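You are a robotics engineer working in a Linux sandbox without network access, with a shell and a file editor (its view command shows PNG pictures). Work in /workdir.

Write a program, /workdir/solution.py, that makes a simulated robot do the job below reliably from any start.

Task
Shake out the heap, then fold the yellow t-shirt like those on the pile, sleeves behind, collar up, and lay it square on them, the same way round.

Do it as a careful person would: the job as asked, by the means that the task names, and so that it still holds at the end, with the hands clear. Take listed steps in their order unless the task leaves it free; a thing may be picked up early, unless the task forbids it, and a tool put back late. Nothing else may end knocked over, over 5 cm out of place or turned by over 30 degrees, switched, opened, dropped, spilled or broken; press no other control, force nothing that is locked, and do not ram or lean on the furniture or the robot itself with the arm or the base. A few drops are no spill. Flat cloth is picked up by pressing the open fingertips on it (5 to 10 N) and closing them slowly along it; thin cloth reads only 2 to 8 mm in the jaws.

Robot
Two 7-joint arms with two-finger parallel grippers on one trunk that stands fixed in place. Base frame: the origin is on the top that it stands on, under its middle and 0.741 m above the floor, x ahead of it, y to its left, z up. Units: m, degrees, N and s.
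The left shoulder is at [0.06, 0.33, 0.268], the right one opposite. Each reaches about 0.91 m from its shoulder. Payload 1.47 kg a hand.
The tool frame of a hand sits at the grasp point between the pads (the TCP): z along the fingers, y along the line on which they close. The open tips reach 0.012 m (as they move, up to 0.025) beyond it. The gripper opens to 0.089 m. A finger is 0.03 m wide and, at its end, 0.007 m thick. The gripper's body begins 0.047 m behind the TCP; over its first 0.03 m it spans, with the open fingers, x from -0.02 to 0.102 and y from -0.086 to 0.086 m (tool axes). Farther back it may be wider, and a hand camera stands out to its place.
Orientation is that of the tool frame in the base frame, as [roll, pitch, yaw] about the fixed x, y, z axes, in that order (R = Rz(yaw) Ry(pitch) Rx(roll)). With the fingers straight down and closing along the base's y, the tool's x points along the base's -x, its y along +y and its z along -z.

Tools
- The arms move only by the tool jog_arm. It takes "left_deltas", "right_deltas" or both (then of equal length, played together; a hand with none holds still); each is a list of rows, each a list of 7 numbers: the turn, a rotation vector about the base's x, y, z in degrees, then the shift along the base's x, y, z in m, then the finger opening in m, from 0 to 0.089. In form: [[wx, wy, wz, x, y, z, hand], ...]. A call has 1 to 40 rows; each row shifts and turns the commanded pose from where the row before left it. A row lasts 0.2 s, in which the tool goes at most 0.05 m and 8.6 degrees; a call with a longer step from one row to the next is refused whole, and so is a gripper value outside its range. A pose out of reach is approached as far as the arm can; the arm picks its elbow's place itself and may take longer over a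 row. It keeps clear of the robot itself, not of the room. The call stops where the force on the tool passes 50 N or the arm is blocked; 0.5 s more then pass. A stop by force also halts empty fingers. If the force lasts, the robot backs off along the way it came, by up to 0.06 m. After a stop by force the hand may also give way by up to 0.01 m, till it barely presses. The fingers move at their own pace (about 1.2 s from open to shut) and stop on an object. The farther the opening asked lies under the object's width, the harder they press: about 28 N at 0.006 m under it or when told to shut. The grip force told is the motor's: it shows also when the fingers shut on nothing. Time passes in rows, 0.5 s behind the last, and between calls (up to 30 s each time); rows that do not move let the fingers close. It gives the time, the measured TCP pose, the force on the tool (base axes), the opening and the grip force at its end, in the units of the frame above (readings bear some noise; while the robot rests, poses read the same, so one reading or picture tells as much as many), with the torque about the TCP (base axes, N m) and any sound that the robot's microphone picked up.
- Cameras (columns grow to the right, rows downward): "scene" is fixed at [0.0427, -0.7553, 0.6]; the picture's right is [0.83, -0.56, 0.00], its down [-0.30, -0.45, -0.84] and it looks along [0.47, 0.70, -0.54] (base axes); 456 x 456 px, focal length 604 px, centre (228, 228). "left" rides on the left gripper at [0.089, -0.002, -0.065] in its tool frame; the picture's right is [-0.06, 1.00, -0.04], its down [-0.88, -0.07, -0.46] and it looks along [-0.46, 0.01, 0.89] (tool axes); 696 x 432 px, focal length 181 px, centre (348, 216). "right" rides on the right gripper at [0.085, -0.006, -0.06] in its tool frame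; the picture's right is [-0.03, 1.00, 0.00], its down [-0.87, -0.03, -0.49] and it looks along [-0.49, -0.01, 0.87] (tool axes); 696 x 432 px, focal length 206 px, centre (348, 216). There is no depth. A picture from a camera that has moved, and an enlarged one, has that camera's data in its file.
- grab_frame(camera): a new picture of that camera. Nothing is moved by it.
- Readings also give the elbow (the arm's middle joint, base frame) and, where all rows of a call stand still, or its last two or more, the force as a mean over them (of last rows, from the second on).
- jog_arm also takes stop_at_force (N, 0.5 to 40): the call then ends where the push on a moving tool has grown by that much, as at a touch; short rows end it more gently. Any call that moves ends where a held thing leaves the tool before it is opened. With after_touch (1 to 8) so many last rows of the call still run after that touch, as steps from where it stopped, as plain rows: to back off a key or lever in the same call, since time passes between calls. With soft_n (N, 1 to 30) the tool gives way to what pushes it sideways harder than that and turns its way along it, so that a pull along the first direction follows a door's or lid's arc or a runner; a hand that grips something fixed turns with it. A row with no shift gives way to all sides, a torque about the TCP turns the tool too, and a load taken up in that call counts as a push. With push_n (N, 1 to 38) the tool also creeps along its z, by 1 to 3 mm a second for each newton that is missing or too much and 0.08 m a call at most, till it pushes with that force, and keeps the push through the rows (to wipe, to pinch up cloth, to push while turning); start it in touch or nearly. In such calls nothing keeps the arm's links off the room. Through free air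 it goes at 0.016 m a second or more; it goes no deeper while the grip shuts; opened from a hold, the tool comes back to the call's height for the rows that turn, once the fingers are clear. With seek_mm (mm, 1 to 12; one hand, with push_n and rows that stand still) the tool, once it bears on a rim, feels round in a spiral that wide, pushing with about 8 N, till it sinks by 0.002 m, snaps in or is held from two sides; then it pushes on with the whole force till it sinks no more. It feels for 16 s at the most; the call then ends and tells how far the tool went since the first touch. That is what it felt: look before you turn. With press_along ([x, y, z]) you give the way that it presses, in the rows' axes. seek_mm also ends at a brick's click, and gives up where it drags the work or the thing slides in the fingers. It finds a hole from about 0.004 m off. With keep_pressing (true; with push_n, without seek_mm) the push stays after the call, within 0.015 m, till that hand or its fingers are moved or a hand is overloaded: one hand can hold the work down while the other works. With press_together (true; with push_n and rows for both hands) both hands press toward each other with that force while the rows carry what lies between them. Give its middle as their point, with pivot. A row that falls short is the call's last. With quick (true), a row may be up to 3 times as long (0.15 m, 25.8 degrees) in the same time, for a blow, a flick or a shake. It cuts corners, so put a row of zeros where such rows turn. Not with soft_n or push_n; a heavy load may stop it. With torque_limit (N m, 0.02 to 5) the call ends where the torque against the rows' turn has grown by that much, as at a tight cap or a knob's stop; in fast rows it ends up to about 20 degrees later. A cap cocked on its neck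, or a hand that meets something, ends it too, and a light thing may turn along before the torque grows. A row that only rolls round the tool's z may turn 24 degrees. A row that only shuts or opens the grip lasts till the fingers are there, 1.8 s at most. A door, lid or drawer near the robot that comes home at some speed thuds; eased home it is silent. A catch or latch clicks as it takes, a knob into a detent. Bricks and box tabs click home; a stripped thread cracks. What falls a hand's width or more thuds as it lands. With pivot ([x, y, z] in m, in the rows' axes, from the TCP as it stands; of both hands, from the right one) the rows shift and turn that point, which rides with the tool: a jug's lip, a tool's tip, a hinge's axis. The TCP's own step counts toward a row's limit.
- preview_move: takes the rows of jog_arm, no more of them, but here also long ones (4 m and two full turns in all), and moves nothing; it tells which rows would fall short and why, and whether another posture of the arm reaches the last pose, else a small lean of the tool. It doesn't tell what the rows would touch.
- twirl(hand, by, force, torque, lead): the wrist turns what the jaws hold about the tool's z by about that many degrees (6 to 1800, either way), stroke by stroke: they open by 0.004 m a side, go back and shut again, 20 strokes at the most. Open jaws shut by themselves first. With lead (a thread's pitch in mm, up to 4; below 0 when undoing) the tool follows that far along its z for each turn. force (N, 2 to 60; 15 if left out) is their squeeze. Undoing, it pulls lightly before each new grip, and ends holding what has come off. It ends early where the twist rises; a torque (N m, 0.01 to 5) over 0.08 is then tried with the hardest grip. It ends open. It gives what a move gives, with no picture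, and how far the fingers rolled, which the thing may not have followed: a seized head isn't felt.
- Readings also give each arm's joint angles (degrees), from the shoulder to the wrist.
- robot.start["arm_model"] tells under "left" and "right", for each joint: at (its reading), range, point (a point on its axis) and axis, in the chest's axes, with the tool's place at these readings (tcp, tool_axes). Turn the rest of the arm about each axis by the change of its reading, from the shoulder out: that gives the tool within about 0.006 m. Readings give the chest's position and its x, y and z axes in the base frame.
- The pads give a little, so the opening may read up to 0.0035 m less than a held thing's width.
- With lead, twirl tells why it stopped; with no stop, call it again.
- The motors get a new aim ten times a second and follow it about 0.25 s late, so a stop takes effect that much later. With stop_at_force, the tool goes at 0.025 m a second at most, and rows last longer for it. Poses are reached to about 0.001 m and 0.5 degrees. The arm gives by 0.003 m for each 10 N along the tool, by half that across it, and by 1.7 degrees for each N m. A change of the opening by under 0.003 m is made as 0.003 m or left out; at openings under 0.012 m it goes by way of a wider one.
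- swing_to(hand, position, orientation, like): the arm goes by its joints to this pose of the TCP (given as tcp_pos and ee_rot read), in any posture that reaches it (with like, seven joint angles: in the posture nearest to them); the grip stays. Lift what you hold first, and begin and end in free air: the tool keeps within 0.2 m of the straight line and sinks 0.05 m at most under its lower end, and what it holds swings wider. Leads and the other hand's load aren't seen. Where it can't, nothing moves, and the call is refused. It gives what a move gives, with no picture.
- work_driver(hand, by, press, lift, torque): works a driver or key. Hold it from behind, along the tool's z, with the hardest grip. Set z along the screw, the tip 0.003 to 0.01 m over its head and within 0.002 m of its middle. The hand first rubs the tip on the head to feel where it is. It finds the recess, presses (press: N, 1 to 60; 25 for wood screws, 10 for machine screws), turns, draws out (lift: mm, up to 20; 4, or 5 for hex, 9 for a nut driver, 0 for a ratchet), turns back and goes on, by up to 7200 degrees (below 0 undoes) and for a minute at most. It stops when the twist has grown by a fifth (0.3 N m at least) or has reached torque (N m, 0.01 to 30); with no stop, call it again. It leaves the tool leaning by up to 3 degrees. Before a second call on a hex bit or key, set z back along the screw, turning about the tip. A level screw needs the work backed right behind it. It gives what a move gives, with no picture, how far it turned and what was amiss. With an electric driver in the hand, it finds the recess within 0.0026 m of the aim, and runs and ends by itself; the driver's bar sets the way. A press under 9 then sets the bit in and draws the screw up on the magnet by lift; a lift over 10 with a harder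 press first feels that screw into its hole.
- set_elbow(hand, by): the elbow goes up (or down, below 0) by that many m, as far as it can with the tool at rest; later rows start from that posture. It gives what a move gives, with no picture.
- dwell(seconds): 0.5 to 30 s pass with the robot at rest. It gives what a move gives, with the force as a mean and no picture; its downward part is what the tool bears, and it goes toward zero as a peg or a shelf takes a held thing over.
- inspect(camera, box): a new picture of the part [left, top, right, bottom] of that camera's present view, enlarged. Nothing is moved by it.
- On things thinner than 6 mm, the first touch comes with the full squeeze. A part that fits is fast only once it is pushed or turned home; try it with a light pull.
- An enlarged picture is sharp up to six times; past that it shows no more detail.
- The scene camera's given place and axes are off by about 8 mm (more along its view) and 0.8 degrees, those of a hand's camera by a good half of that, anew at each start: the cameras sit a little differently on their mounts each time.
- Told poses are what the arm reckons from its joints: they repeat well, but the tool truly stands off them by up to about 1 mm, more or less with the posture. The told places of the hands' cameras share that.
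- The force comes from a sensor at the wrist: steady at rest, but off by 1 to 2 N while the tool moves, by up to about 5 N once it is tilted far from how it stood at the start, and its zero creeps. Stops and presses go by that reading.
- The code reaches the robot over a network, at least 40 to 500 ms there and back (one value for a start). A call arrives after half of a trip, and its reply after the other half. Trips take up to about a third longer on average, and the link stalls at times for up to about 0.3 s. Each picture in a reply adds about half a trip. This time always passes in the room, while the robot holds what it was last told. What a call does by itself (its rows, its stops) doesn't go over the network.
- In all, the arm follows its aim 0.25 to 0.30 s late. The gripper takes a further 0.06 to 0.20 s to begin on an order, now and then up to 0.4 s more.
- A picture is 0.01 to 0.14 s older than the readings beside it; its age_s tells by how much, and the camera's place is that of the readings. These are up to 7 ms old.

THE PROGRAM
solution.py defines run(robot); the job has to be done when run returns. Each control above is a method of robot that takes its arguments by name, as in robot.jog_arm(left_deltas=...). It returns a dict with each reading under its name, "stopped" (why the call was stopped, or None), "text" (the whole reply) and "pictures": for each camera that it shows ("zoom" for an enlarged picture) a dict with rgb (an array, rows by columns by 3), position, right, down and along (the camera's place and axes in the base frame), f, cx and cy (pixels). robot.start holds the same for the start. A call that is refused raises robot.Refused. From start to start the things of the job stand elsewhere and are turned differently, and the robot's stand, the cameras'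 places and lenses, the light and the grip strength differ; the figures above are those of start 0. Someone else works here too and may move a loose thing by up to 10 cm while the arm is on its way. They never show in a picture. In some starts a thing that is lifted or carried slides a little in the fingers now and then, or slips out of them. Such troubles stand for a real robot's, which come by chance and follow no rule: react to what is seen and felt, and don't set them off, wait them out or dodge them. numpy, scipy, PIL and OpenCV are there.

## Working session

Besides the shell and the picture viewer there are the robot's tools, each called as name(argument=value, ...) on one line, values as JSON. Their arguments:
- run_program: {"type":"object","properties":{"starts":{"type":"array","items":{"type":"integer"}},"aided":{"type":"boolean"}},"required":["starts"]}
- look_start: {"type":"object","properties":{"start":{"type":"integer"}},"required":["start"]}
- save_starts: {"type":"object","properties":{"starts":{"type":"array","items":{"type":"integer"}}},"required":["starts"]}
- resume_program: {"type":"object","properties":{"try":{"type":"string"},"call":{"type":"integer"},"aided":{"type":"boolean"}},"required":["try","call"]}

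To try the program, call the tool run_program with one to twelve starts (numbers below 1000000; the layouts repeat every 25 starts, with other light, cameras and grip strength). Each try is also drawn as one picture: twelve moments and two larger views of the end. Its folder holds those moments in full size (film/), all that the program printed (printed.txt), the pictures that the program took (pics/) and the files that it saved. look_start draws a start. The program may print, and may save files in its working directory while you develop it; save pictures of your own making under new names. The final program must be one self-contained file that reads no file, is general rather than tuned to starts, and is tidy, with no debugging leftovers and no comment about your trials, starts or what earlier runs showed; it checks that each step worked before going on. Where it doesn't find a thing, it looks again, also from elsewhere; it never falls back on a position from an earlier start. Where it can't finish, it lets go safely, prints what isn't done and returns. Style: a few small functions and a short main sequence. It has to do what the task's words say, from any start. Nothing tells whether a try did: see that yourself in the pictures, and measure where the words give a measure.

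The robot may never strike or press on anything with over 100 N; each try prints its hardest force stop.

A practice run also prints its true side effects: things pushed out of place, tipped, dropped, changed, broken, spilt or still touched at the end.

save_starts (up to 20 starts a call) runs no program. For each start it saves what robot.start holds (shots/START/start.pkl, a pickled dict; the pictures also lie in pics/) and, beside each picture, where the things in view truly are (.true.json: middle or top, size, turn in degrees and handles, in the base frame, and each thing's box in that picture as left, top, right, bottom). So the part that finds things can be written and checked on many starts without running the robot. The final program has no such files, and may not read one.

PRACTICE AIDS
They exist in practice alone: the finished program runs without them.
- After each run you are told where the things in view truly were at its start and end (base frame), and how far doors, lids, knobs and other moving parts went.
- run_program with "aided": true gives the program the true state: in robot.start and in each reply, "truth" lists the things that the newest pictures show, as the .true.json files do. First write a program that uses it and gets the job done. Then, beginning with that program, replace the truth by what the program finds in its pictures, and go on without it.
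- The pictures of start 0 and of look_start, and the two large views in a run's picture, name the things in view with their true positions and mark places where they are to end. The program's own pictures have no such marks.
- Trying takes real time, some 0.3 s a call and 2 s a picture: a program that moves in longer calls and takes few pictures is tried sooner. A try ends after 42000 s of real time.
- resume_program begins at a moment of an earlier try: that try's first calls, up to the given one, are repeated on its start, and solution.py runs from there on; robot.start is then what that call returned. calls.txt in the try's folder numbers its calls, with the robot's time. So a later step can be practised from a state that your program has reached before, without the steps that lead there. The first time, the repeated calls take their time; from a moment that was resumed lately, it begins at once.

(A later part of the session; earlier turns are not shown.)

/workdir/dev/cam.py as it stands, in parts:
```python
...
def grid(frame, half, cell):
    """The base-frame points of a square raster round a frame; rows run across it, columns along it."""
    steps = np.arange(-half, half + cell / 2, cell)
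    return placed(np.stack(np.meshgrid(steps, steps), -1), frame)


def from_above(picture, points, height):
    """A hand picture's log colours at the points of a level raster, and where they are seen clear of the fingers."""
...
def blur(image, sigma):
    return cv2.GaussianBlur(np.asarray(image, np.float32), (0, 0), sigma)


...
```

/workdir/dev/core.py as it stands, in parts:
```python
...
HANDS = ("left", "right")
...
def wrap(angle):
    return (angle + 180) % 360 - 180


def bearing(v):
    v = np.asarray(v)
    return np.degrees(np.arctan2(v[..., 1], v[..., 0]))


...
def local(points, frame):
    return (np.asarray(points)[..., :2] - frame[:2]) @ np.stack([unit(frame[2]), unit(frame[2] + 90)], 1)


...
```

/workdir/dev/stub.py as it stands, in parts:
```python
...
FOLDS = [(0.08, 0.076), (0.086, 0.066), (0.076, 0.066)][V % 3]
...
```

View /tmp/a.png

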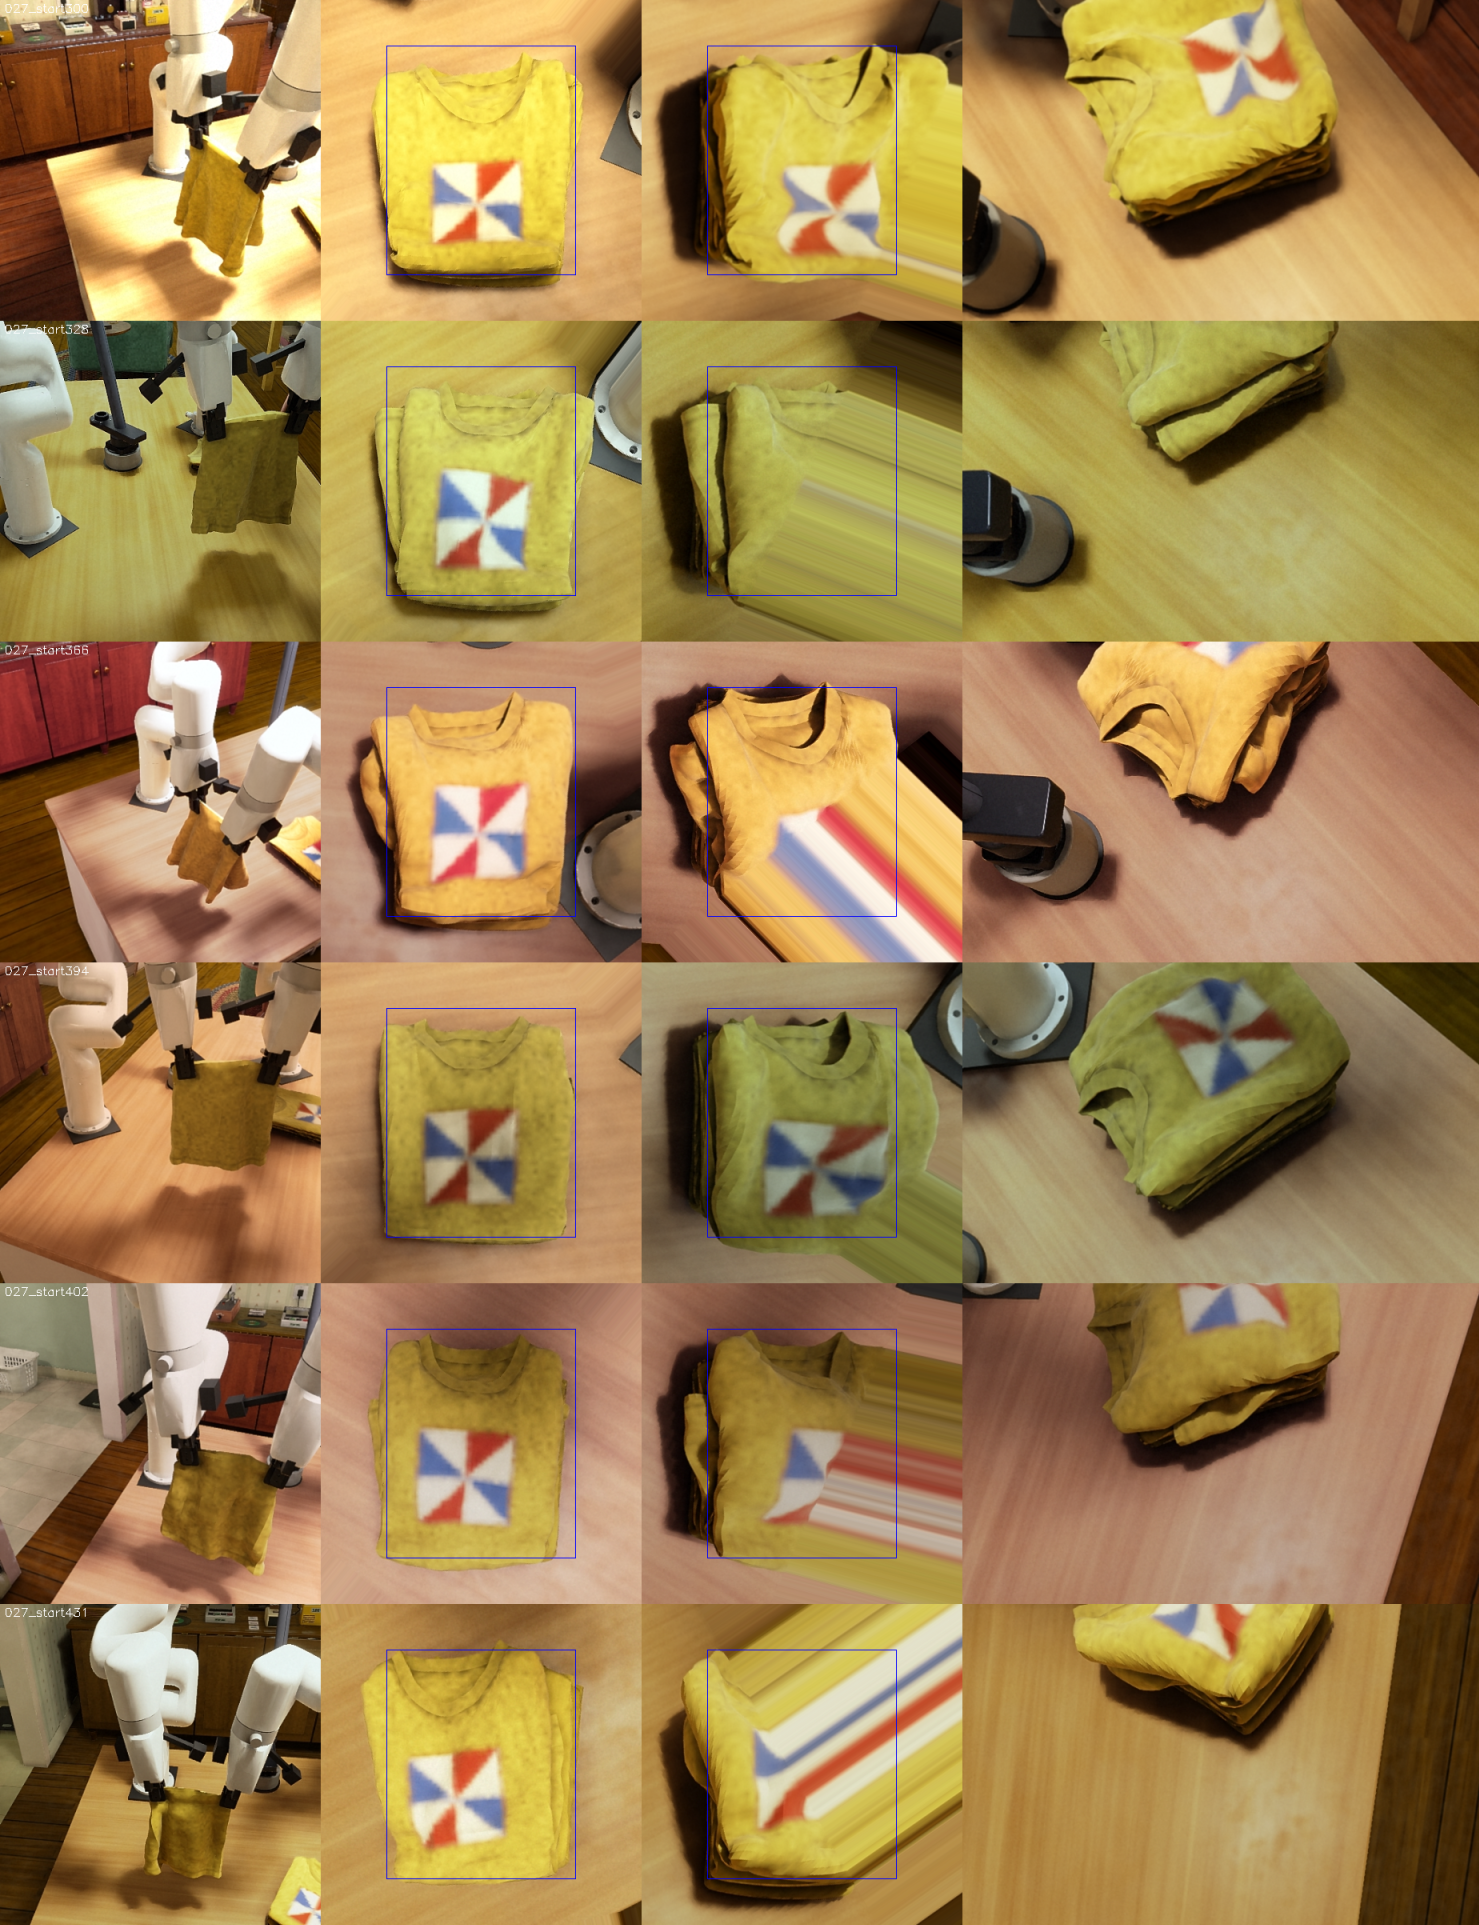

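```bash
cd /workdir
cat > dev/prn.py <<'E'


def chroma(colours):
    return np.ascontiguousarray(colours[..., ::2] - colours[..., 1:2])


def print_chroma(points):
    """The look of the pinwheel on a shirt's chest, at points along and across from its middle."""
    red, blue, white, yellow = (0.9, -0.1), (-0.2, 0.4), (0, -0.05), (0.1, -0.8)
    sectors = np.float32([white, blue, white, red])[(bearing(points) // 45).astype(int) % 4]
    return np.where(np.abs(points).max(-1, keepdims=True) < PRINT_SIZE / 2, sectors, np.float32(yellow))


def find_print(picture, height, around, radius):
    """The frame of the best pinwheel near a point, up to a half turn, and how well it matches (1 at best)."""
    points = grid([*around[:2], 0], radius + 0.06, 0.004)
    colours, seen = from_above(picture, points, height)
    best = (-1, None)
    for angle in range(0, 180, 10):
        pattern = blur(print_chroma(grid([0, 0, -angle], 0.06, 0.004)), 0.7)
        match = cv2.matchTemplate(chroma(colours), pattern, cv2.TM_CCOEFF_NORMED) * seen[15:-15, 15:-15]
        if match.max() > best[0]:
            best = match.max(), np.r_[points[15:-15, 15:-15].reshape(-1, 2)[match.argmax()], angle]
    pattern = blur(print_chroma(grid([0, 0, 0], 0.06, 0.0005)), 2.5)[::3, ::3]

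    def mismatch(change):
        patch = from_above(picture, grid(best[1] + change * [0.002, 0.002, 3], 0.06, 0.0015), height)[0]
        return -cv2.matchTemplate(chroma(patch), pattern, cv2.TM_CCOEFF_NORMED).item()

    fit = optimize.minimize(mismatch, np.zeros(3), method="Nelder-Mead", options={"initial_simplex": np.eye(4, 3), "xatol": 0.02})
    return best[1] + fit.x * [0.002, 0.002, 3], -fit.fun
E
cat > dev/t6.py <<'E'
import glob,pickle,time
for f in ['core','cam','table','prn']: exec(open(f'/workdir/dev/{f}.py').read())
PRINT_SIZE=0.092
np.set_printoptions(suppress=True,precision=1,linewidth=200)
L=pickle.load(open('/workdir/dev/layouts.pkl','rb'))
out={}
for d in sorted(glob.glob('/workdir/runs/022_*')):
    n=int(d.split('start')[1]); l=L[n%25]; D=pickle.load(open(d+'/d.pkl','rb'))
    cal,z,_=D['cal']; cal=cal+[(h,D['s0'][0][h]) for h in HANDS]
    t=time.time(); R=[]
    for h,p in cal:
        F,s=find_print(p,z+0.031,l['pile'],0.1); R.append((h,{k:v for k,v in p.items() if k!='rgb'},F,s))
    print(n,'%.1fs'%(time.time()-t),[(h[0],*(1000*local(F,np.array(l['pile']))).round().astype(int).tolist(),round(float(wrap(2*(F[2]-l['pile'][2]))/2),1),round(s,2)) for h,p,F,s in R])
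    out[n]=(R,z)
pickle.dump(out,open('/tmp/cal.pkl','wb'))
E
python3 dev/t6.py
```

```text
200 1.1s [('l', -45, 3, 1.5, np.float64(0.95)), ('l', -44, 4, 0.9, np.float64(0.95)), ('l', -41, -2, 0.6, np.float64(0.95)), ('l', -41, 0, 0.9, np.float64(0.96)), ('r', -40, 1, 0.2, np.float64(0.94)), ('r', -38, 2, -0.3, np.float64(0.95)), ('r', -48, 4, -0.2, np.float64(0.95)), ('r', -46, 4, 0.0, np.float64(0.94)), ('l', -44, 2, 0.4, np.float64(0.94)), ('r', -42, 0, 0.3, np.float64(0.93))]
203 1.1s [('l', -46, -4, 1.3, np.float64(0.94)), ('l', -44, -3, 0.7, np.float64(0.95)), ('l', -44, 5, 0.3, np.float64(0.96)), ('l', -42, 4, 0.5, np.float64(0.95)), ('r', -40, 4, 0.8, np.float64(0.95)), ('r', -40, 3, 0.6, np.float64(0.95)), ('r', -44, 0, 0.6, np.float64(0.95)), ('r', -44, -2, 0.8, np.float64(0.95)), ('l', -39, 3, 0.1, np.float64(0.95)), ('r', -40, 5, 1.2, np.float64(0.95))]
204 1.0s [('l', -38, -1, 1.6, np.float64(0.95)), ('l', -37, -2, 1.3, np.float64(0.96)), ('l', -49, 4, 1.0, np.float64(0.96)), ('l', -48, 3, 1.2, np.float64(0.96)), ('r', -44, 1, 1.3, np.float64(0.94)), ('r', -43, 2, 0.9, np.float64(0.95)), ('r', -42, 1, 0.9, np.float64(0.95)), ('r', -42, 1, 1.3, np.float64(0.94)), ('l', -45, 10, 0.4, np.float64(0.94)), ('r', -42, 2, 1.1, np.float64(0.94))]
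217 1.0s [('l', -46, 3, 1.0, np.float64(0.95)), ('l', -46, 1, 0.7, np.float64(0.96)), ('l', -40, 2, 0.5, np.float64(0.96)), ('l', -40, 2, 0.5, np.float64(0.96)), ('r', -40, 1, 1.5, np.float64(0.95)), ('r', -40, 3, 0.9, np.float64(0.95)), ('r', -46, 1, 0.7, np.float64(0.96)), ('r', -47, 2, 1.1, np.float64(0.95)), ('l', -42, -2, 0.4, np.float64(0.96)), ('r', -43, 1, 1.4, np.float64(0.95))]
218 1.1s [('l', -40, -2, 0.7, np.float64(0.94)), ('l', -38, -6, 0.4, np.float64(0.94)), ('l', -48, 9, 0.2, np.float64(0.95)), ('l', -46, 6, 0.2, np.float64(0.95)), ('r', -43, 6, -0.3, np.float64(0.92)), ('r', -44, 5, -0.8, np.float64(0.92)), ('r', -40, -1, -1.0, np.float64(0.93)), ('r', -40, -2, -0.6, np.float64(0.92)), ('l', -36, 12, -0.1, np.float64(0.92)), ('r', -51, 5, -0.0, np.float64(0.92))]
219 1.1s [('l', -43, 1, 0.5, np.float64(0.94)), ('l', -43, 2, -0.1, np.float64(0.95)), ('l', -45, 3, -0.5, np.float64(0.96)), ('l', -46, 4, -0.2, np.float64(0.95)), ('r', -37, 10, 0.1, np.float64(0.94)), ('r', -35, 13, -0.5, np.float64(0.95)), ('r', -53, -9, -0.5, np.float64(0.95)), ('r', -52, -6, -0.2, np.float64(0.94)), ('l', -45, 2, -0.2, np.float64(0.96)), ('r', -48, 19, 0.3, np.float64(0.95))]
```

```bash
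cd /workdir && ls dev runs | head -150
```

```text
dev:
base.py
cam.py
core.py
dbg.py
e.py
hold.py
job.py
layouts.pkl
m.py
mk.sh
o.py
prn.py
stub.py
t1.py
t2.py
t3.py
t4.py
t5.py
t6.py
table.py
u.py
x1.py
x2.py
x3.py
x4.py
x5.py
xh.py

runs:
002_start1
004_start0
005_start25
005_start50
005_start75
006_start1
006_start14
006_start16
006_start2
006_start20
006_start3
006_start4
006_start5
006_start6
006_start7
006_start8
006_start9
007_start25
008_start25
009_start0
010_start100
010_start125
010_start150
010_start25
010_start50
010_start75
011_start200
011_start210
011_start211
011_start212
011_start213
011_start215
011_start217
011_start218
011_start219
011_start221
011_start222
011_start223
012_start201
012_start202
012_start203
012_start204
012_start205
012_start206
012_start207
012_start208
012_start209
012_start216
012_start220
012_start224
013_start0
013_start100
013_start125
013_start25
013_start50
013_start75
014_start0
014_start100
014_start125
014_start25
014_start50
014_start75
015_start0
015_start25
016_start0
016_start100
016_start125
016_start25
016_start50
016_start75
017_start0
017_start100
017_start125
017_start25
017_start50
017_start75
018_start25
019_start25
020_start25
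021_start122
021_start147
021_start22
021_start47
021_start72
021_start97
022_start200
022_start203
022_start204
022_start217
022_start218
022_start219
023_start225
023_start228
023_start244
023_start250
023_start267
023_start269
024_start244
025_start244
026_start0
026_start11
026_start13
026_start16
026_start3
026_start4
027_start300
027_start328
027_start366
027_start394
027_start402
027_start431
```

```bash
cd /workdir/dev && cat core.py hold.py cam.py table.py prn.py
```

```text
"""Shake out a heaped t-shirt, fold it like those on the pile and lay it on them."""
import itertools

import cv2
import numpy as np
from scipy import ndimage, optimize, spatial
from scipy.spatial.transform import Rotation

HANDS = ("left", "right")
BASE = {"left": np.array([0.06, 0.33]), "right": np.array([0.06, -0.33])}
SHOULDER_Z, UPPER_ARM, FOREARM = 0.268, 0.298, 0.351
TOOL, WRIST_OFFSET, TIP = 0.271, 0.076, 0.024   # wrist to fingertips, wrist to tool axis, TCP to fingertips
WRIST_REACH = 0.63
OPEN = 0.089


class Failed(Exception):
    """A step that cannot be done."""


# ---------------------------------------------------------------- geometry

def wrap(angle):
    return (angle + 180) % 360 - 180


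def bearing(v):
    v = np.asarray(v)
    return np.degrees(np.arctan2(v[..., 1], v[..., 0]))


def unit(angle):
    return np.stack([np.cos(np.radians(angle)), np.sin(np.radians(angle))], -1)


def norm(v):
    return np.linalg.norm(v, axis=-1)


def at_height(xy, z):
    xy = np.asarray(xy, float)[..., :2]
    return np.concatenate([xy, np.broadcast_to(z, xy.shape[:-1])[..., None]], -1)


def placed(points, frame):
    """Points (along, across[, height]) of one or many frames (x, y, angle), in the base frame."""
    points, frame = np.asarray(points, float), np.asarray(frame, float)
    frame = frame.reshape(frame.shape[:-1] + (1,) * (points.ndim - 1) + (3,))
    xy = frame[..., :2] + points[..., :1] * unit(frame[..., 2]) + points[..., 1:2] * unit(frame[..., 2] + 90)
    return at_height(xy, points[..., 2]) if points.shape[-1] == 3 else xy


def local(points, frame):
    return (np.asarray(points)[..., :2] - frame[:2]) @ np.stack([unit(frame[2]), unit(frame[2] + 90)], 1)


# ---------------------------------------------------------------- what the arms can reach

def azimuth(hand, tip):
    return bearing(np.asarray(tip)[..., :2] - BASE[hand])


def lean_for(hand, tip, wish=0):
    """The outward lean of the fingers nearest to the wish: far points need much, near ones less than none."""
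    out, up = norm(tip[..., :2] - BASE[hand]), tip[..., 2] - SHOULDER_Z
    far, link = np.hypot(out, up), np.hypot(TOOL, WRIST_OFFSET)
    slack = np.arccos(np.clip((far ** 2 + link ** 2 - WRIST_REACH ** 2) / (2 * far * link), -1, 1))
    outward = np.degrees(np.arctan2(out, -up) - np.arctan2(WRIST_OFFSET, TOOL) - slack)
    return np.clip(wish, outward, 220 * (out - np.interp(tip[..., 2], [0.02, 0.14], [0.215, 0.13])))


BALL_RADII = np.array([0.025, 0.055, 0.05, 0.055, 0.06, 0.055, 0.06, 0.07, 0.08, 0.07, 0.07])


def arm_balls(hand, tip):
    """Centres of balls that cover the arm from fingers to foot, and by how much it falls short."""
    out = norm(tip[..., :2] - BASE[hand])
    lean = lean_for(hand, tip)
    end, back = np.stack([out, tip[..., 2] - SHOULDER_Z], -1), unit(90 + lean)
    wrist = end + TOOL * back - WRIST_OFFSET * unit(lean)
    far = norm(wrist)
    bend = np.arccos(np.clip((far ** 2 + UPPER_ARM ** 2 - FOREARM ** 2) / (2 * far * UPPER_ARM), -1, 1))
    elbow = UPPER_ARM * unit(bearing(wrist) + np.degrees(bend))
    flat = np.stack([end + d * back for d in (0.03, 0.1, 0.18, 0.26)]
                    + [wrist + f * (elbow - wrist) for f in (0, 0.25, 0.5, 0.75, 1)]
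                    + [0 * wrist, 0 * wrist - [0, 0.16]], -2)
    xy = BASE[hand] + flat[..., :1] * unit(azimuth(hand, tip))[..., None, :]
    return at_height(xy, flat[..., 1] + SHOULDER_Z), np.maximum(far - WRIST_REACH, 0)


def room(tips):
    """The least gap between the arms, and to the trunk, with the fingertips at these points; below 0 out of reach."""
    balls = {hand: arm_balls(hand, tip) for hand, tip in tips.items()}
    gaps = [np.where(short > 0.003, -short, (norm(b[..., :2]) - BALL_RADII - 0.04).min(-1))
            for b, short in balls.values()]
    if len(balls) == 2:
        apart = norm(balls["left"][0][..., :, None, :] - balls["right"][0][..., None, :, :])
        gaps.append((apart - BALL_RADII[:, None] - BALL_RADII).min((-1, -2)))
    return np.min(gaps, 0)


def strain(paths, pinch=True):
    """How awkward fingertip paths (..., point, xyz) are for the arms; they cannot be done from about 1 on."""
    cost = (np.maximum(0.06 - room(paths).min(-1), 0) / 0.06) ** 2
    for hand, path in paths.items():
        lean = np.abs(lean_for(hand, path))
        cost = cost + pinch * (lean[..., 0] / 20) ** 2 + (lean[..., -1] / 60) ** 2 + (lean.max(-1) / 150) ** 2
    return cost


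def shared_out(paths, pinch=True):
    """Gives one or two paths to the hands that do them best; returns them by hand, and the strain."""
    options = [dict(zip(hands, paths)) for hands in (HANDS, HANDS[::-1])]
    best = min(options, key=lambda option: strain(option, pinch))
    return best, strain(best, pinch)


def tilting(tilt):
    """The rotation that takes downward fingers toward a level vector, by its length in degrees."""
    return Rotation.from_rotvec(at_height(tilt[..., ::-1] * [1, -1], 0), degrees=True)


def tilt_for(hand, poses):
    """The tilts that the poses wish for, changed as far as the arm needs."""
    out = unit(azimuth(hand, poses))
    wish = (poses[:, 4:] * out).sum(1)
    return poses[:, 4:] + out * (lean_for(hand, poses, wish) - wish)[:, None]


# ---------------------------------------------------------------- moving

class Arms:
    """Moves the hands. A pose is the fingertips' x, y, z, the bearing of the camera and the wished tilt (x, y)."""

    def __init__(self, robot):
        self.robot, self.reading = robot, robot.start
        self.opening = dict.fromkeys(HANDS, OPEN)

    def tcp(self, hand):
        return (np.array(self.reading[hand + "_tcp_pos"]),
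                Rotation.from_euler("xyz", self.reading[hand + "_ee_rot"], degrees=True))

    def pose(self, hand):
        position, rotation = self.tcp(hand)
        along = rotation.apply([0, 0, 1])
        tilt = unit(bearing(along)) * bearing([-along[2], norm(along[:2])])
        return np.r_[position + TIP * along, bearing((tilting(tilt).inv() * rotation).apply([1, 0, 0])), tilt]

    def jog(self, rows, **options):
        """Plays rows of turns and shifts; tells whether all of them ran."""
        for first in range(0, len(next(iter(rows.values()))), 40):
            deltas = {hand + "_deltas": [[*map(float, row), self.opening[hand]][:7] for row in part[first:first + 40]]
                      for hand, part in rows.items()}
            self.reading = self.robot.jog_arm(**deltas, **options)
            if self.reading["stopped"] or "out of reach" in self.reading["text"]:
                return False
        return True

    def move(self, ways, step=0.04, ease=True, **options):
        """Takes the hands through their poses together, by at most step metres a row."""
        turn = 20 if options.get("quick") else 7.5
        ways = {hand: np.vstack([self.pose(hand), way]) for hand, way in ways.items()}
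        for way in ways.values():
            way[:, 3] = np.unwrap(way[:, 3], period=360)
        last = len(way) - 1

        def rows_at(times, hand):
            poses = np.stack([np.interp(times, np.arange(last + 1), column) for column in ways[hand].T], -1)
            upright = Rotation.from_euler("xz", np.c_[np.full(len(poses), 180), poses[:, 3]], degrees=True)
            tips, turns = poses[:, :3], tilting(tilt_for(hand, poses)) * upright
            askew = (self.tcp(hand)[1] * turns[0].inv()).as_rotvec()
            turns = Rotation.from_rotvec(np.maximum(1 - times, 0)[:, None] * askew) * turns
            return np.hstack([(turns[1:] * turns[:-1].inv()).as_rotvec(degrees=True),
                              np.diff(tips - TIP * turns.apply([0, 0, 1]), axis=0)])

        fine = np.linspace(0, last, 60 * last + 1)
        effort = np.max([np.maximum(norm(rows[:, :3]) / turn, norm(rows[:, 3:]) / step)
                         for rows in (rows_at(fine, hand) for hand in ways)], 0)
        effort = np.r_[0, np.cumsum(effort + 1e-9)]
        pace = np.ones(int(np.ceil(effort[-1])))
        if ease:
            pace = np.convolve(pace, [1, 1, 1])
        times = np.interp(np.r_[0, np.cumsum(pace)] / pace.sum() * effort[-1], effort, fine)
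        return self.jog({hand: rows_at(times, hand) for hand in ways}, **options)

    def travel(self, goals):
        """Takes empty hands to their poses: up, across by a way that keeps the arms apart, and down."""
        now = {hand: self.pose(hand) for hand in HANDS}
        goals = {**now, **goals}

        def way(hand, tucked):
            ends = np.array([now[hand], goals[hand]])
            ends[:, 2] = np.maximum(ends[:, 2], 0.16)
            poses = np.linspace(*ends, 9)
            if tucked:
                out = np.interp(np.arange(9), [0, 2, 6, 8], np.repeat(azimuth(hand, ends), 2))
                far = np.interp(np.arange(9), [0, 2, 6, 8], np.insert(norm(ends[:, :2] - BASE[hand]), 1, [0.24, 0.24]))
            else:
                out, far = np.linspace(*azimuth(hand, ends), 9), np.linspace(*norm(ends[:, :2] - BASE[hand]), 9)
            poses[:, :2] = BASE[hand] + far[:, None] * unit(out)
            poses[:, 3] = out + np.linspace(*wrap(ends[:, 3] - azimuth(hand, ends)), 9)
            return poses

        options = [{"left": way("left", a), "right": way("right", b)} for a, b in ((0, 0), (1, 0), (0, 1), (1, 1))]
        best = max(options, key=lambda ways: min(room({h: w[1:-1, :3] for h, w in ways.items()}).min(), 0.06))
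        if not self.move(best, step=0.1, ease=False, quick=True):
            self.unwind()
            self.move({hand: way[-1] for hand, way in best.items()})
        self.unwind()

    def unwind(self):
        """Brings elbows that have wandered sideways back over their arms."""
        for hand in HANDS:
            joints, pose = self.reading[hand + "_joint angles"], self.pose(hand)
            if max(abs(joints[2]), abs(joints[4])) > 20:
                out, sign = azimuth(hand, pose), np.sign(BASE[hand][1])
                like = [-sign * out, 0, 0, 100, 0, 80, sign * wrap(pose[3] - out)]
                try:
                    self.reading = self.robot.swing_to(hand=hand, position=self.reading[hand + "_tcp_pos"],
                                                       orientation=self.reading[hand + "_ee_rot"], like=[*map(float, like)])
                except self.robot.Refused as e:
                    print("refused", e)

    def shift(self, hands, by, rows=1, **options):
        return self.jog({hand: [np.r_[0, 0, 0, np.divide(by, rows)]] * rows for hand in hands}, **options)

    def holds(self, hands):
        return all(self.reading[hand + "_width"] > 0.0008 for hand in hands)

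    def press(self, hands, force):
        """Lets the fingertips sink till they bear on what is under them."""
        for rows in (3, 4, 6, 10, 10):
            self.shift(hands, [0, 0, 0], rows, push_n=force)
            if all(self.reading[hand + "_wrist_force"][2] > 0.6 * force for hand in hands):
                break

    def pinch(self, poses, opening):
        """Presses the open fingertips on the cloth at these poses and closes them slowly."""
        self.opening.update(dict.fromkeys(poses, opening))
        self.travel(poses)
        if not self.move({hand: pose + [0, 0, 0.006, 0, 0, 0] for hand, pose in poses.items()}):
            raise Failed("the hands do not get down to the cloth")
        self.press(poses, 7)
        self.opening.update(dict.fromkeys(poses, 0.0))
        widths = np.r_[np.arange(opening - 0.005, 0.012, -0.005), 0, 0]
        self.jog(dict.fromkeys(poses, [[0, 0, 0.3 * (-1) ** k, 0, 0, 0, w] for k, w in enumerate(widths)]), push_n=7)
        return self.holds(poses)

    def carry(self, ways, step=0.035, **options):
        if not (self.move(ways, step, **options) and self.holds(ways)):
            raise Failed("the shirt slipped or the arms were stopped")

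    def release(self, hands):
        self.opening.update(dict.fromkeys(hands, 0.035))
        self.jog({hand: [np.r_[0, 0, 0, self.tcp(hand)[1].apply([0, 0, -back])] for back in [0.002] * 4 + [0.03] * 3]
                  for hand in hands})


# ---------------------------------------------------------------- pictures

def project(picture, points):
    """Columns and rows of base-frame points; far outside the picture for those behind the camera."""
    ray = np.asarray(points, float) - picture["position"]
    depth = np.maximum(ray @ picture["along"], 1e-3)[..., None]
    return np.stack([ray @ picture["right"], ray @ picture["down"]], -1) * picture["f"] / depth + [picture["cx"], picture["cy"]]


def viewing_pose(hand, above, target, height=0.5):
    """A pose near the point above from which the hand's camera sees the target clear of the fingers."""
    out = azimuth(hand, above)
    far = np.clip(norm(above - BASE[hand]) - 0.06, 0.3, 0.52)
    tip = at_height(BASE[hand] + far * unit(out), height)
    ahead = (target - BASE[hand]) @ unit(out) - far - 0.06
    lean = 12 + 0.85 * np.degrees(np.arctan2(ahead, height + 0.11))
    return np.r_[tip, out, max(lean, 0) * unit(out)]


def close_up(robot, hand, whole, centre, radius):
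    """An enlarged picture of a round patch of the table."""
    size = np.array(whole["rgb"].shape[1::-1])
    rim = project(whole, at_height(centre + radius * unit(np.arange(0, 360, 20)), 0.0))
    box = size * min(1, (np.ptp(rim, axis=0) / size).max())
    corner = np.clip((rim.min(0) + rim.max(0) - box) / 2, 0, size - box)
    return robot.inspect(camera=hand, box=[int(v) for v in (*corner, *(corner + box))])["pictures"]["zoom"]


def grid(frame, half, cell):
    """The base-frame points of a square raster round a frame; rows run across it, columns along it."""
    steps = np.arange(-half, half + cell / 2, cell)
    return placed(np.stack(np.meshgrid(steps, steps), -1), frame)


def from_above(picture, points, height):
    """A hand picture's log colours at the points of a level raster, and where they are seen clear of the fingers."""
    points = at_height(points, height)
    pixels = (project(picture, points) - 0.5).astype(np.float32)
    colours = cv2.remap(picture["rgb"].astype(np.float32), pixels, None, cv2.INTER_LINEAR,
                        borderMode=cv2.BORDER_REPLICATE)
    seen = np.all((pixels >= 0) & (pixels <= np.array(picture["rgb"].shape[1::-1]) - 1), -1)
    return np.log(colours + 12), seen & (pixels[..., 1] < picture["cy"] + 0.26 * picture["f"])


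def blur(image, sigma):
    return cv2.GaussianBlur(np.asarray(image, np.float32), (0, 0), sigma)


def grown(mask, cells):
    """The mask grown by so many cells, or shrunk if below 0."""
    if cells < 0:
        return ~grown(~mask, -cells)
    return cv2.distanceTransform((~mask).astype(np.uint8), cv2.DIST_L2, 5) <= cells


def largest(mask):
    labels, count = ndimage.label(mask)
    return labels == 1 + np.argmax(np.bincount(labels.ravel())[1:]) if count else mask


def off_robot(points):
    """How far points of the table lie from the feet of the arms and of the trunk."""
    plates = [norm(np.maximum(np.abs(points[..., :2] - base) - [0.085, 0.068], 0)) for base in BASE.values()]
    return np.min(plates + [norm(points[..., :2]) - 0.06], 0)


def find_table(pictures, height):
    """The sides (nx, ny, d) of the part of the top that is seen, with n.p + d < 0 on it, and the angle of its grain."""
    points = grid([0.3, 0, 0], 0.9, 0.004)
    ahead = points[..., 0] > 0.16
    wood, other, slopes = False, False, 0
    for picture in pictures:
        colours, seen = from_above(picture, points, height)
        light = blur(colours[..., :2].mean(-1), 1)
        dy, dx = np.gradient(light)
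        dark = light < np.median(light[seen & ahead & (norm(points) < 0.45)]) - 0.55
        wood, other = wood | seen, other | seen & (dark | (np.hypot(dx, dy) > 0.1))
        slopes = slopes + seen * (dx + 1j * dy) ** 2 / (dx ** 2 + dy ** 2 + 1e-5)
    top = grown(largest(grown(wood & ~other & ahead, -5)), 6)
    feet = [base + [-0.08, side] for base in BASE.values() for side in (-0.06, 0.06)]
    sides = spatial.ConvexHull(np.vstack([points[top], feet])).equations
    return sides, np.degrees(np.angle(slopes[grown(top, -5)].sum())) / 2 + 90


def chroma(colours):
    return np.ascontiguousarray(colours[..., ::2] - colours[..., 1:2])


def print_chroma(points):
    """The look of the pinwheel on a shirt's chest, at points along and across from its middle."""
    red, blue, white, yellow = (0.9, -0.1), (-0.2, 0.4), (0, -0.05), (0.1, -0.8)
    sectors = np.float32([white, blue, white, red])[(bearing(points) // 45).astype(int) % 4]
    return np.where(np.abs(points).max(-1, keepdims=True) < PRINT_SIZE / 2, sectors, np.float32(yellow))


def find_print(picture, height, around, radius):
    """The frame of the best pinwheel near a point, up to a half turn, and how well it matches (1 at best)."""
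    points = grid([*around[:2], 0], radius + 0.06, 0.004)
    colours, seen = from_above(picture, points, height)
    best = (-1, None)
    for angle in range(0, 180, 10):
        pattern = blur(print_chroma(grid([0, 0, -angle], 0.06, 0.004)), 0.7)
        match = cv2.matchTemplate(chroma(colours), pattern, cv2.TM_CCOEFF_NORMED) * seen[15:-15, 15:-15]
        if match.max() > best[0]:
            best = match.max(), np.r_[points[15:-15, 15:-15].reshape(-1, 2)[match.argmax()], angle]
    pattern = blur(print_chroma(grid([0, 0, 0], 0.06, 0.0005)), 2.5)[::3, ::3]

    def mismatch(change):
        patch = from_above(picture, grid(best[1] + change * [0.002, 0.002, 3], 0.06, 0.0015), height)[0]
        return -cv2.matchTemplate(chroma(patch), pattern, cv2.TM_CCOEFF_NORMED).item()

    fit = optimize.minimize(mismatch, np.zeros(3), method="Nelder-Mead", options={"initial_simplex": np.eye(4, 3), "xatol": 0.02})
    return best[1] + fit.x * [0.002, 0.002, 3], -fit.fun
```

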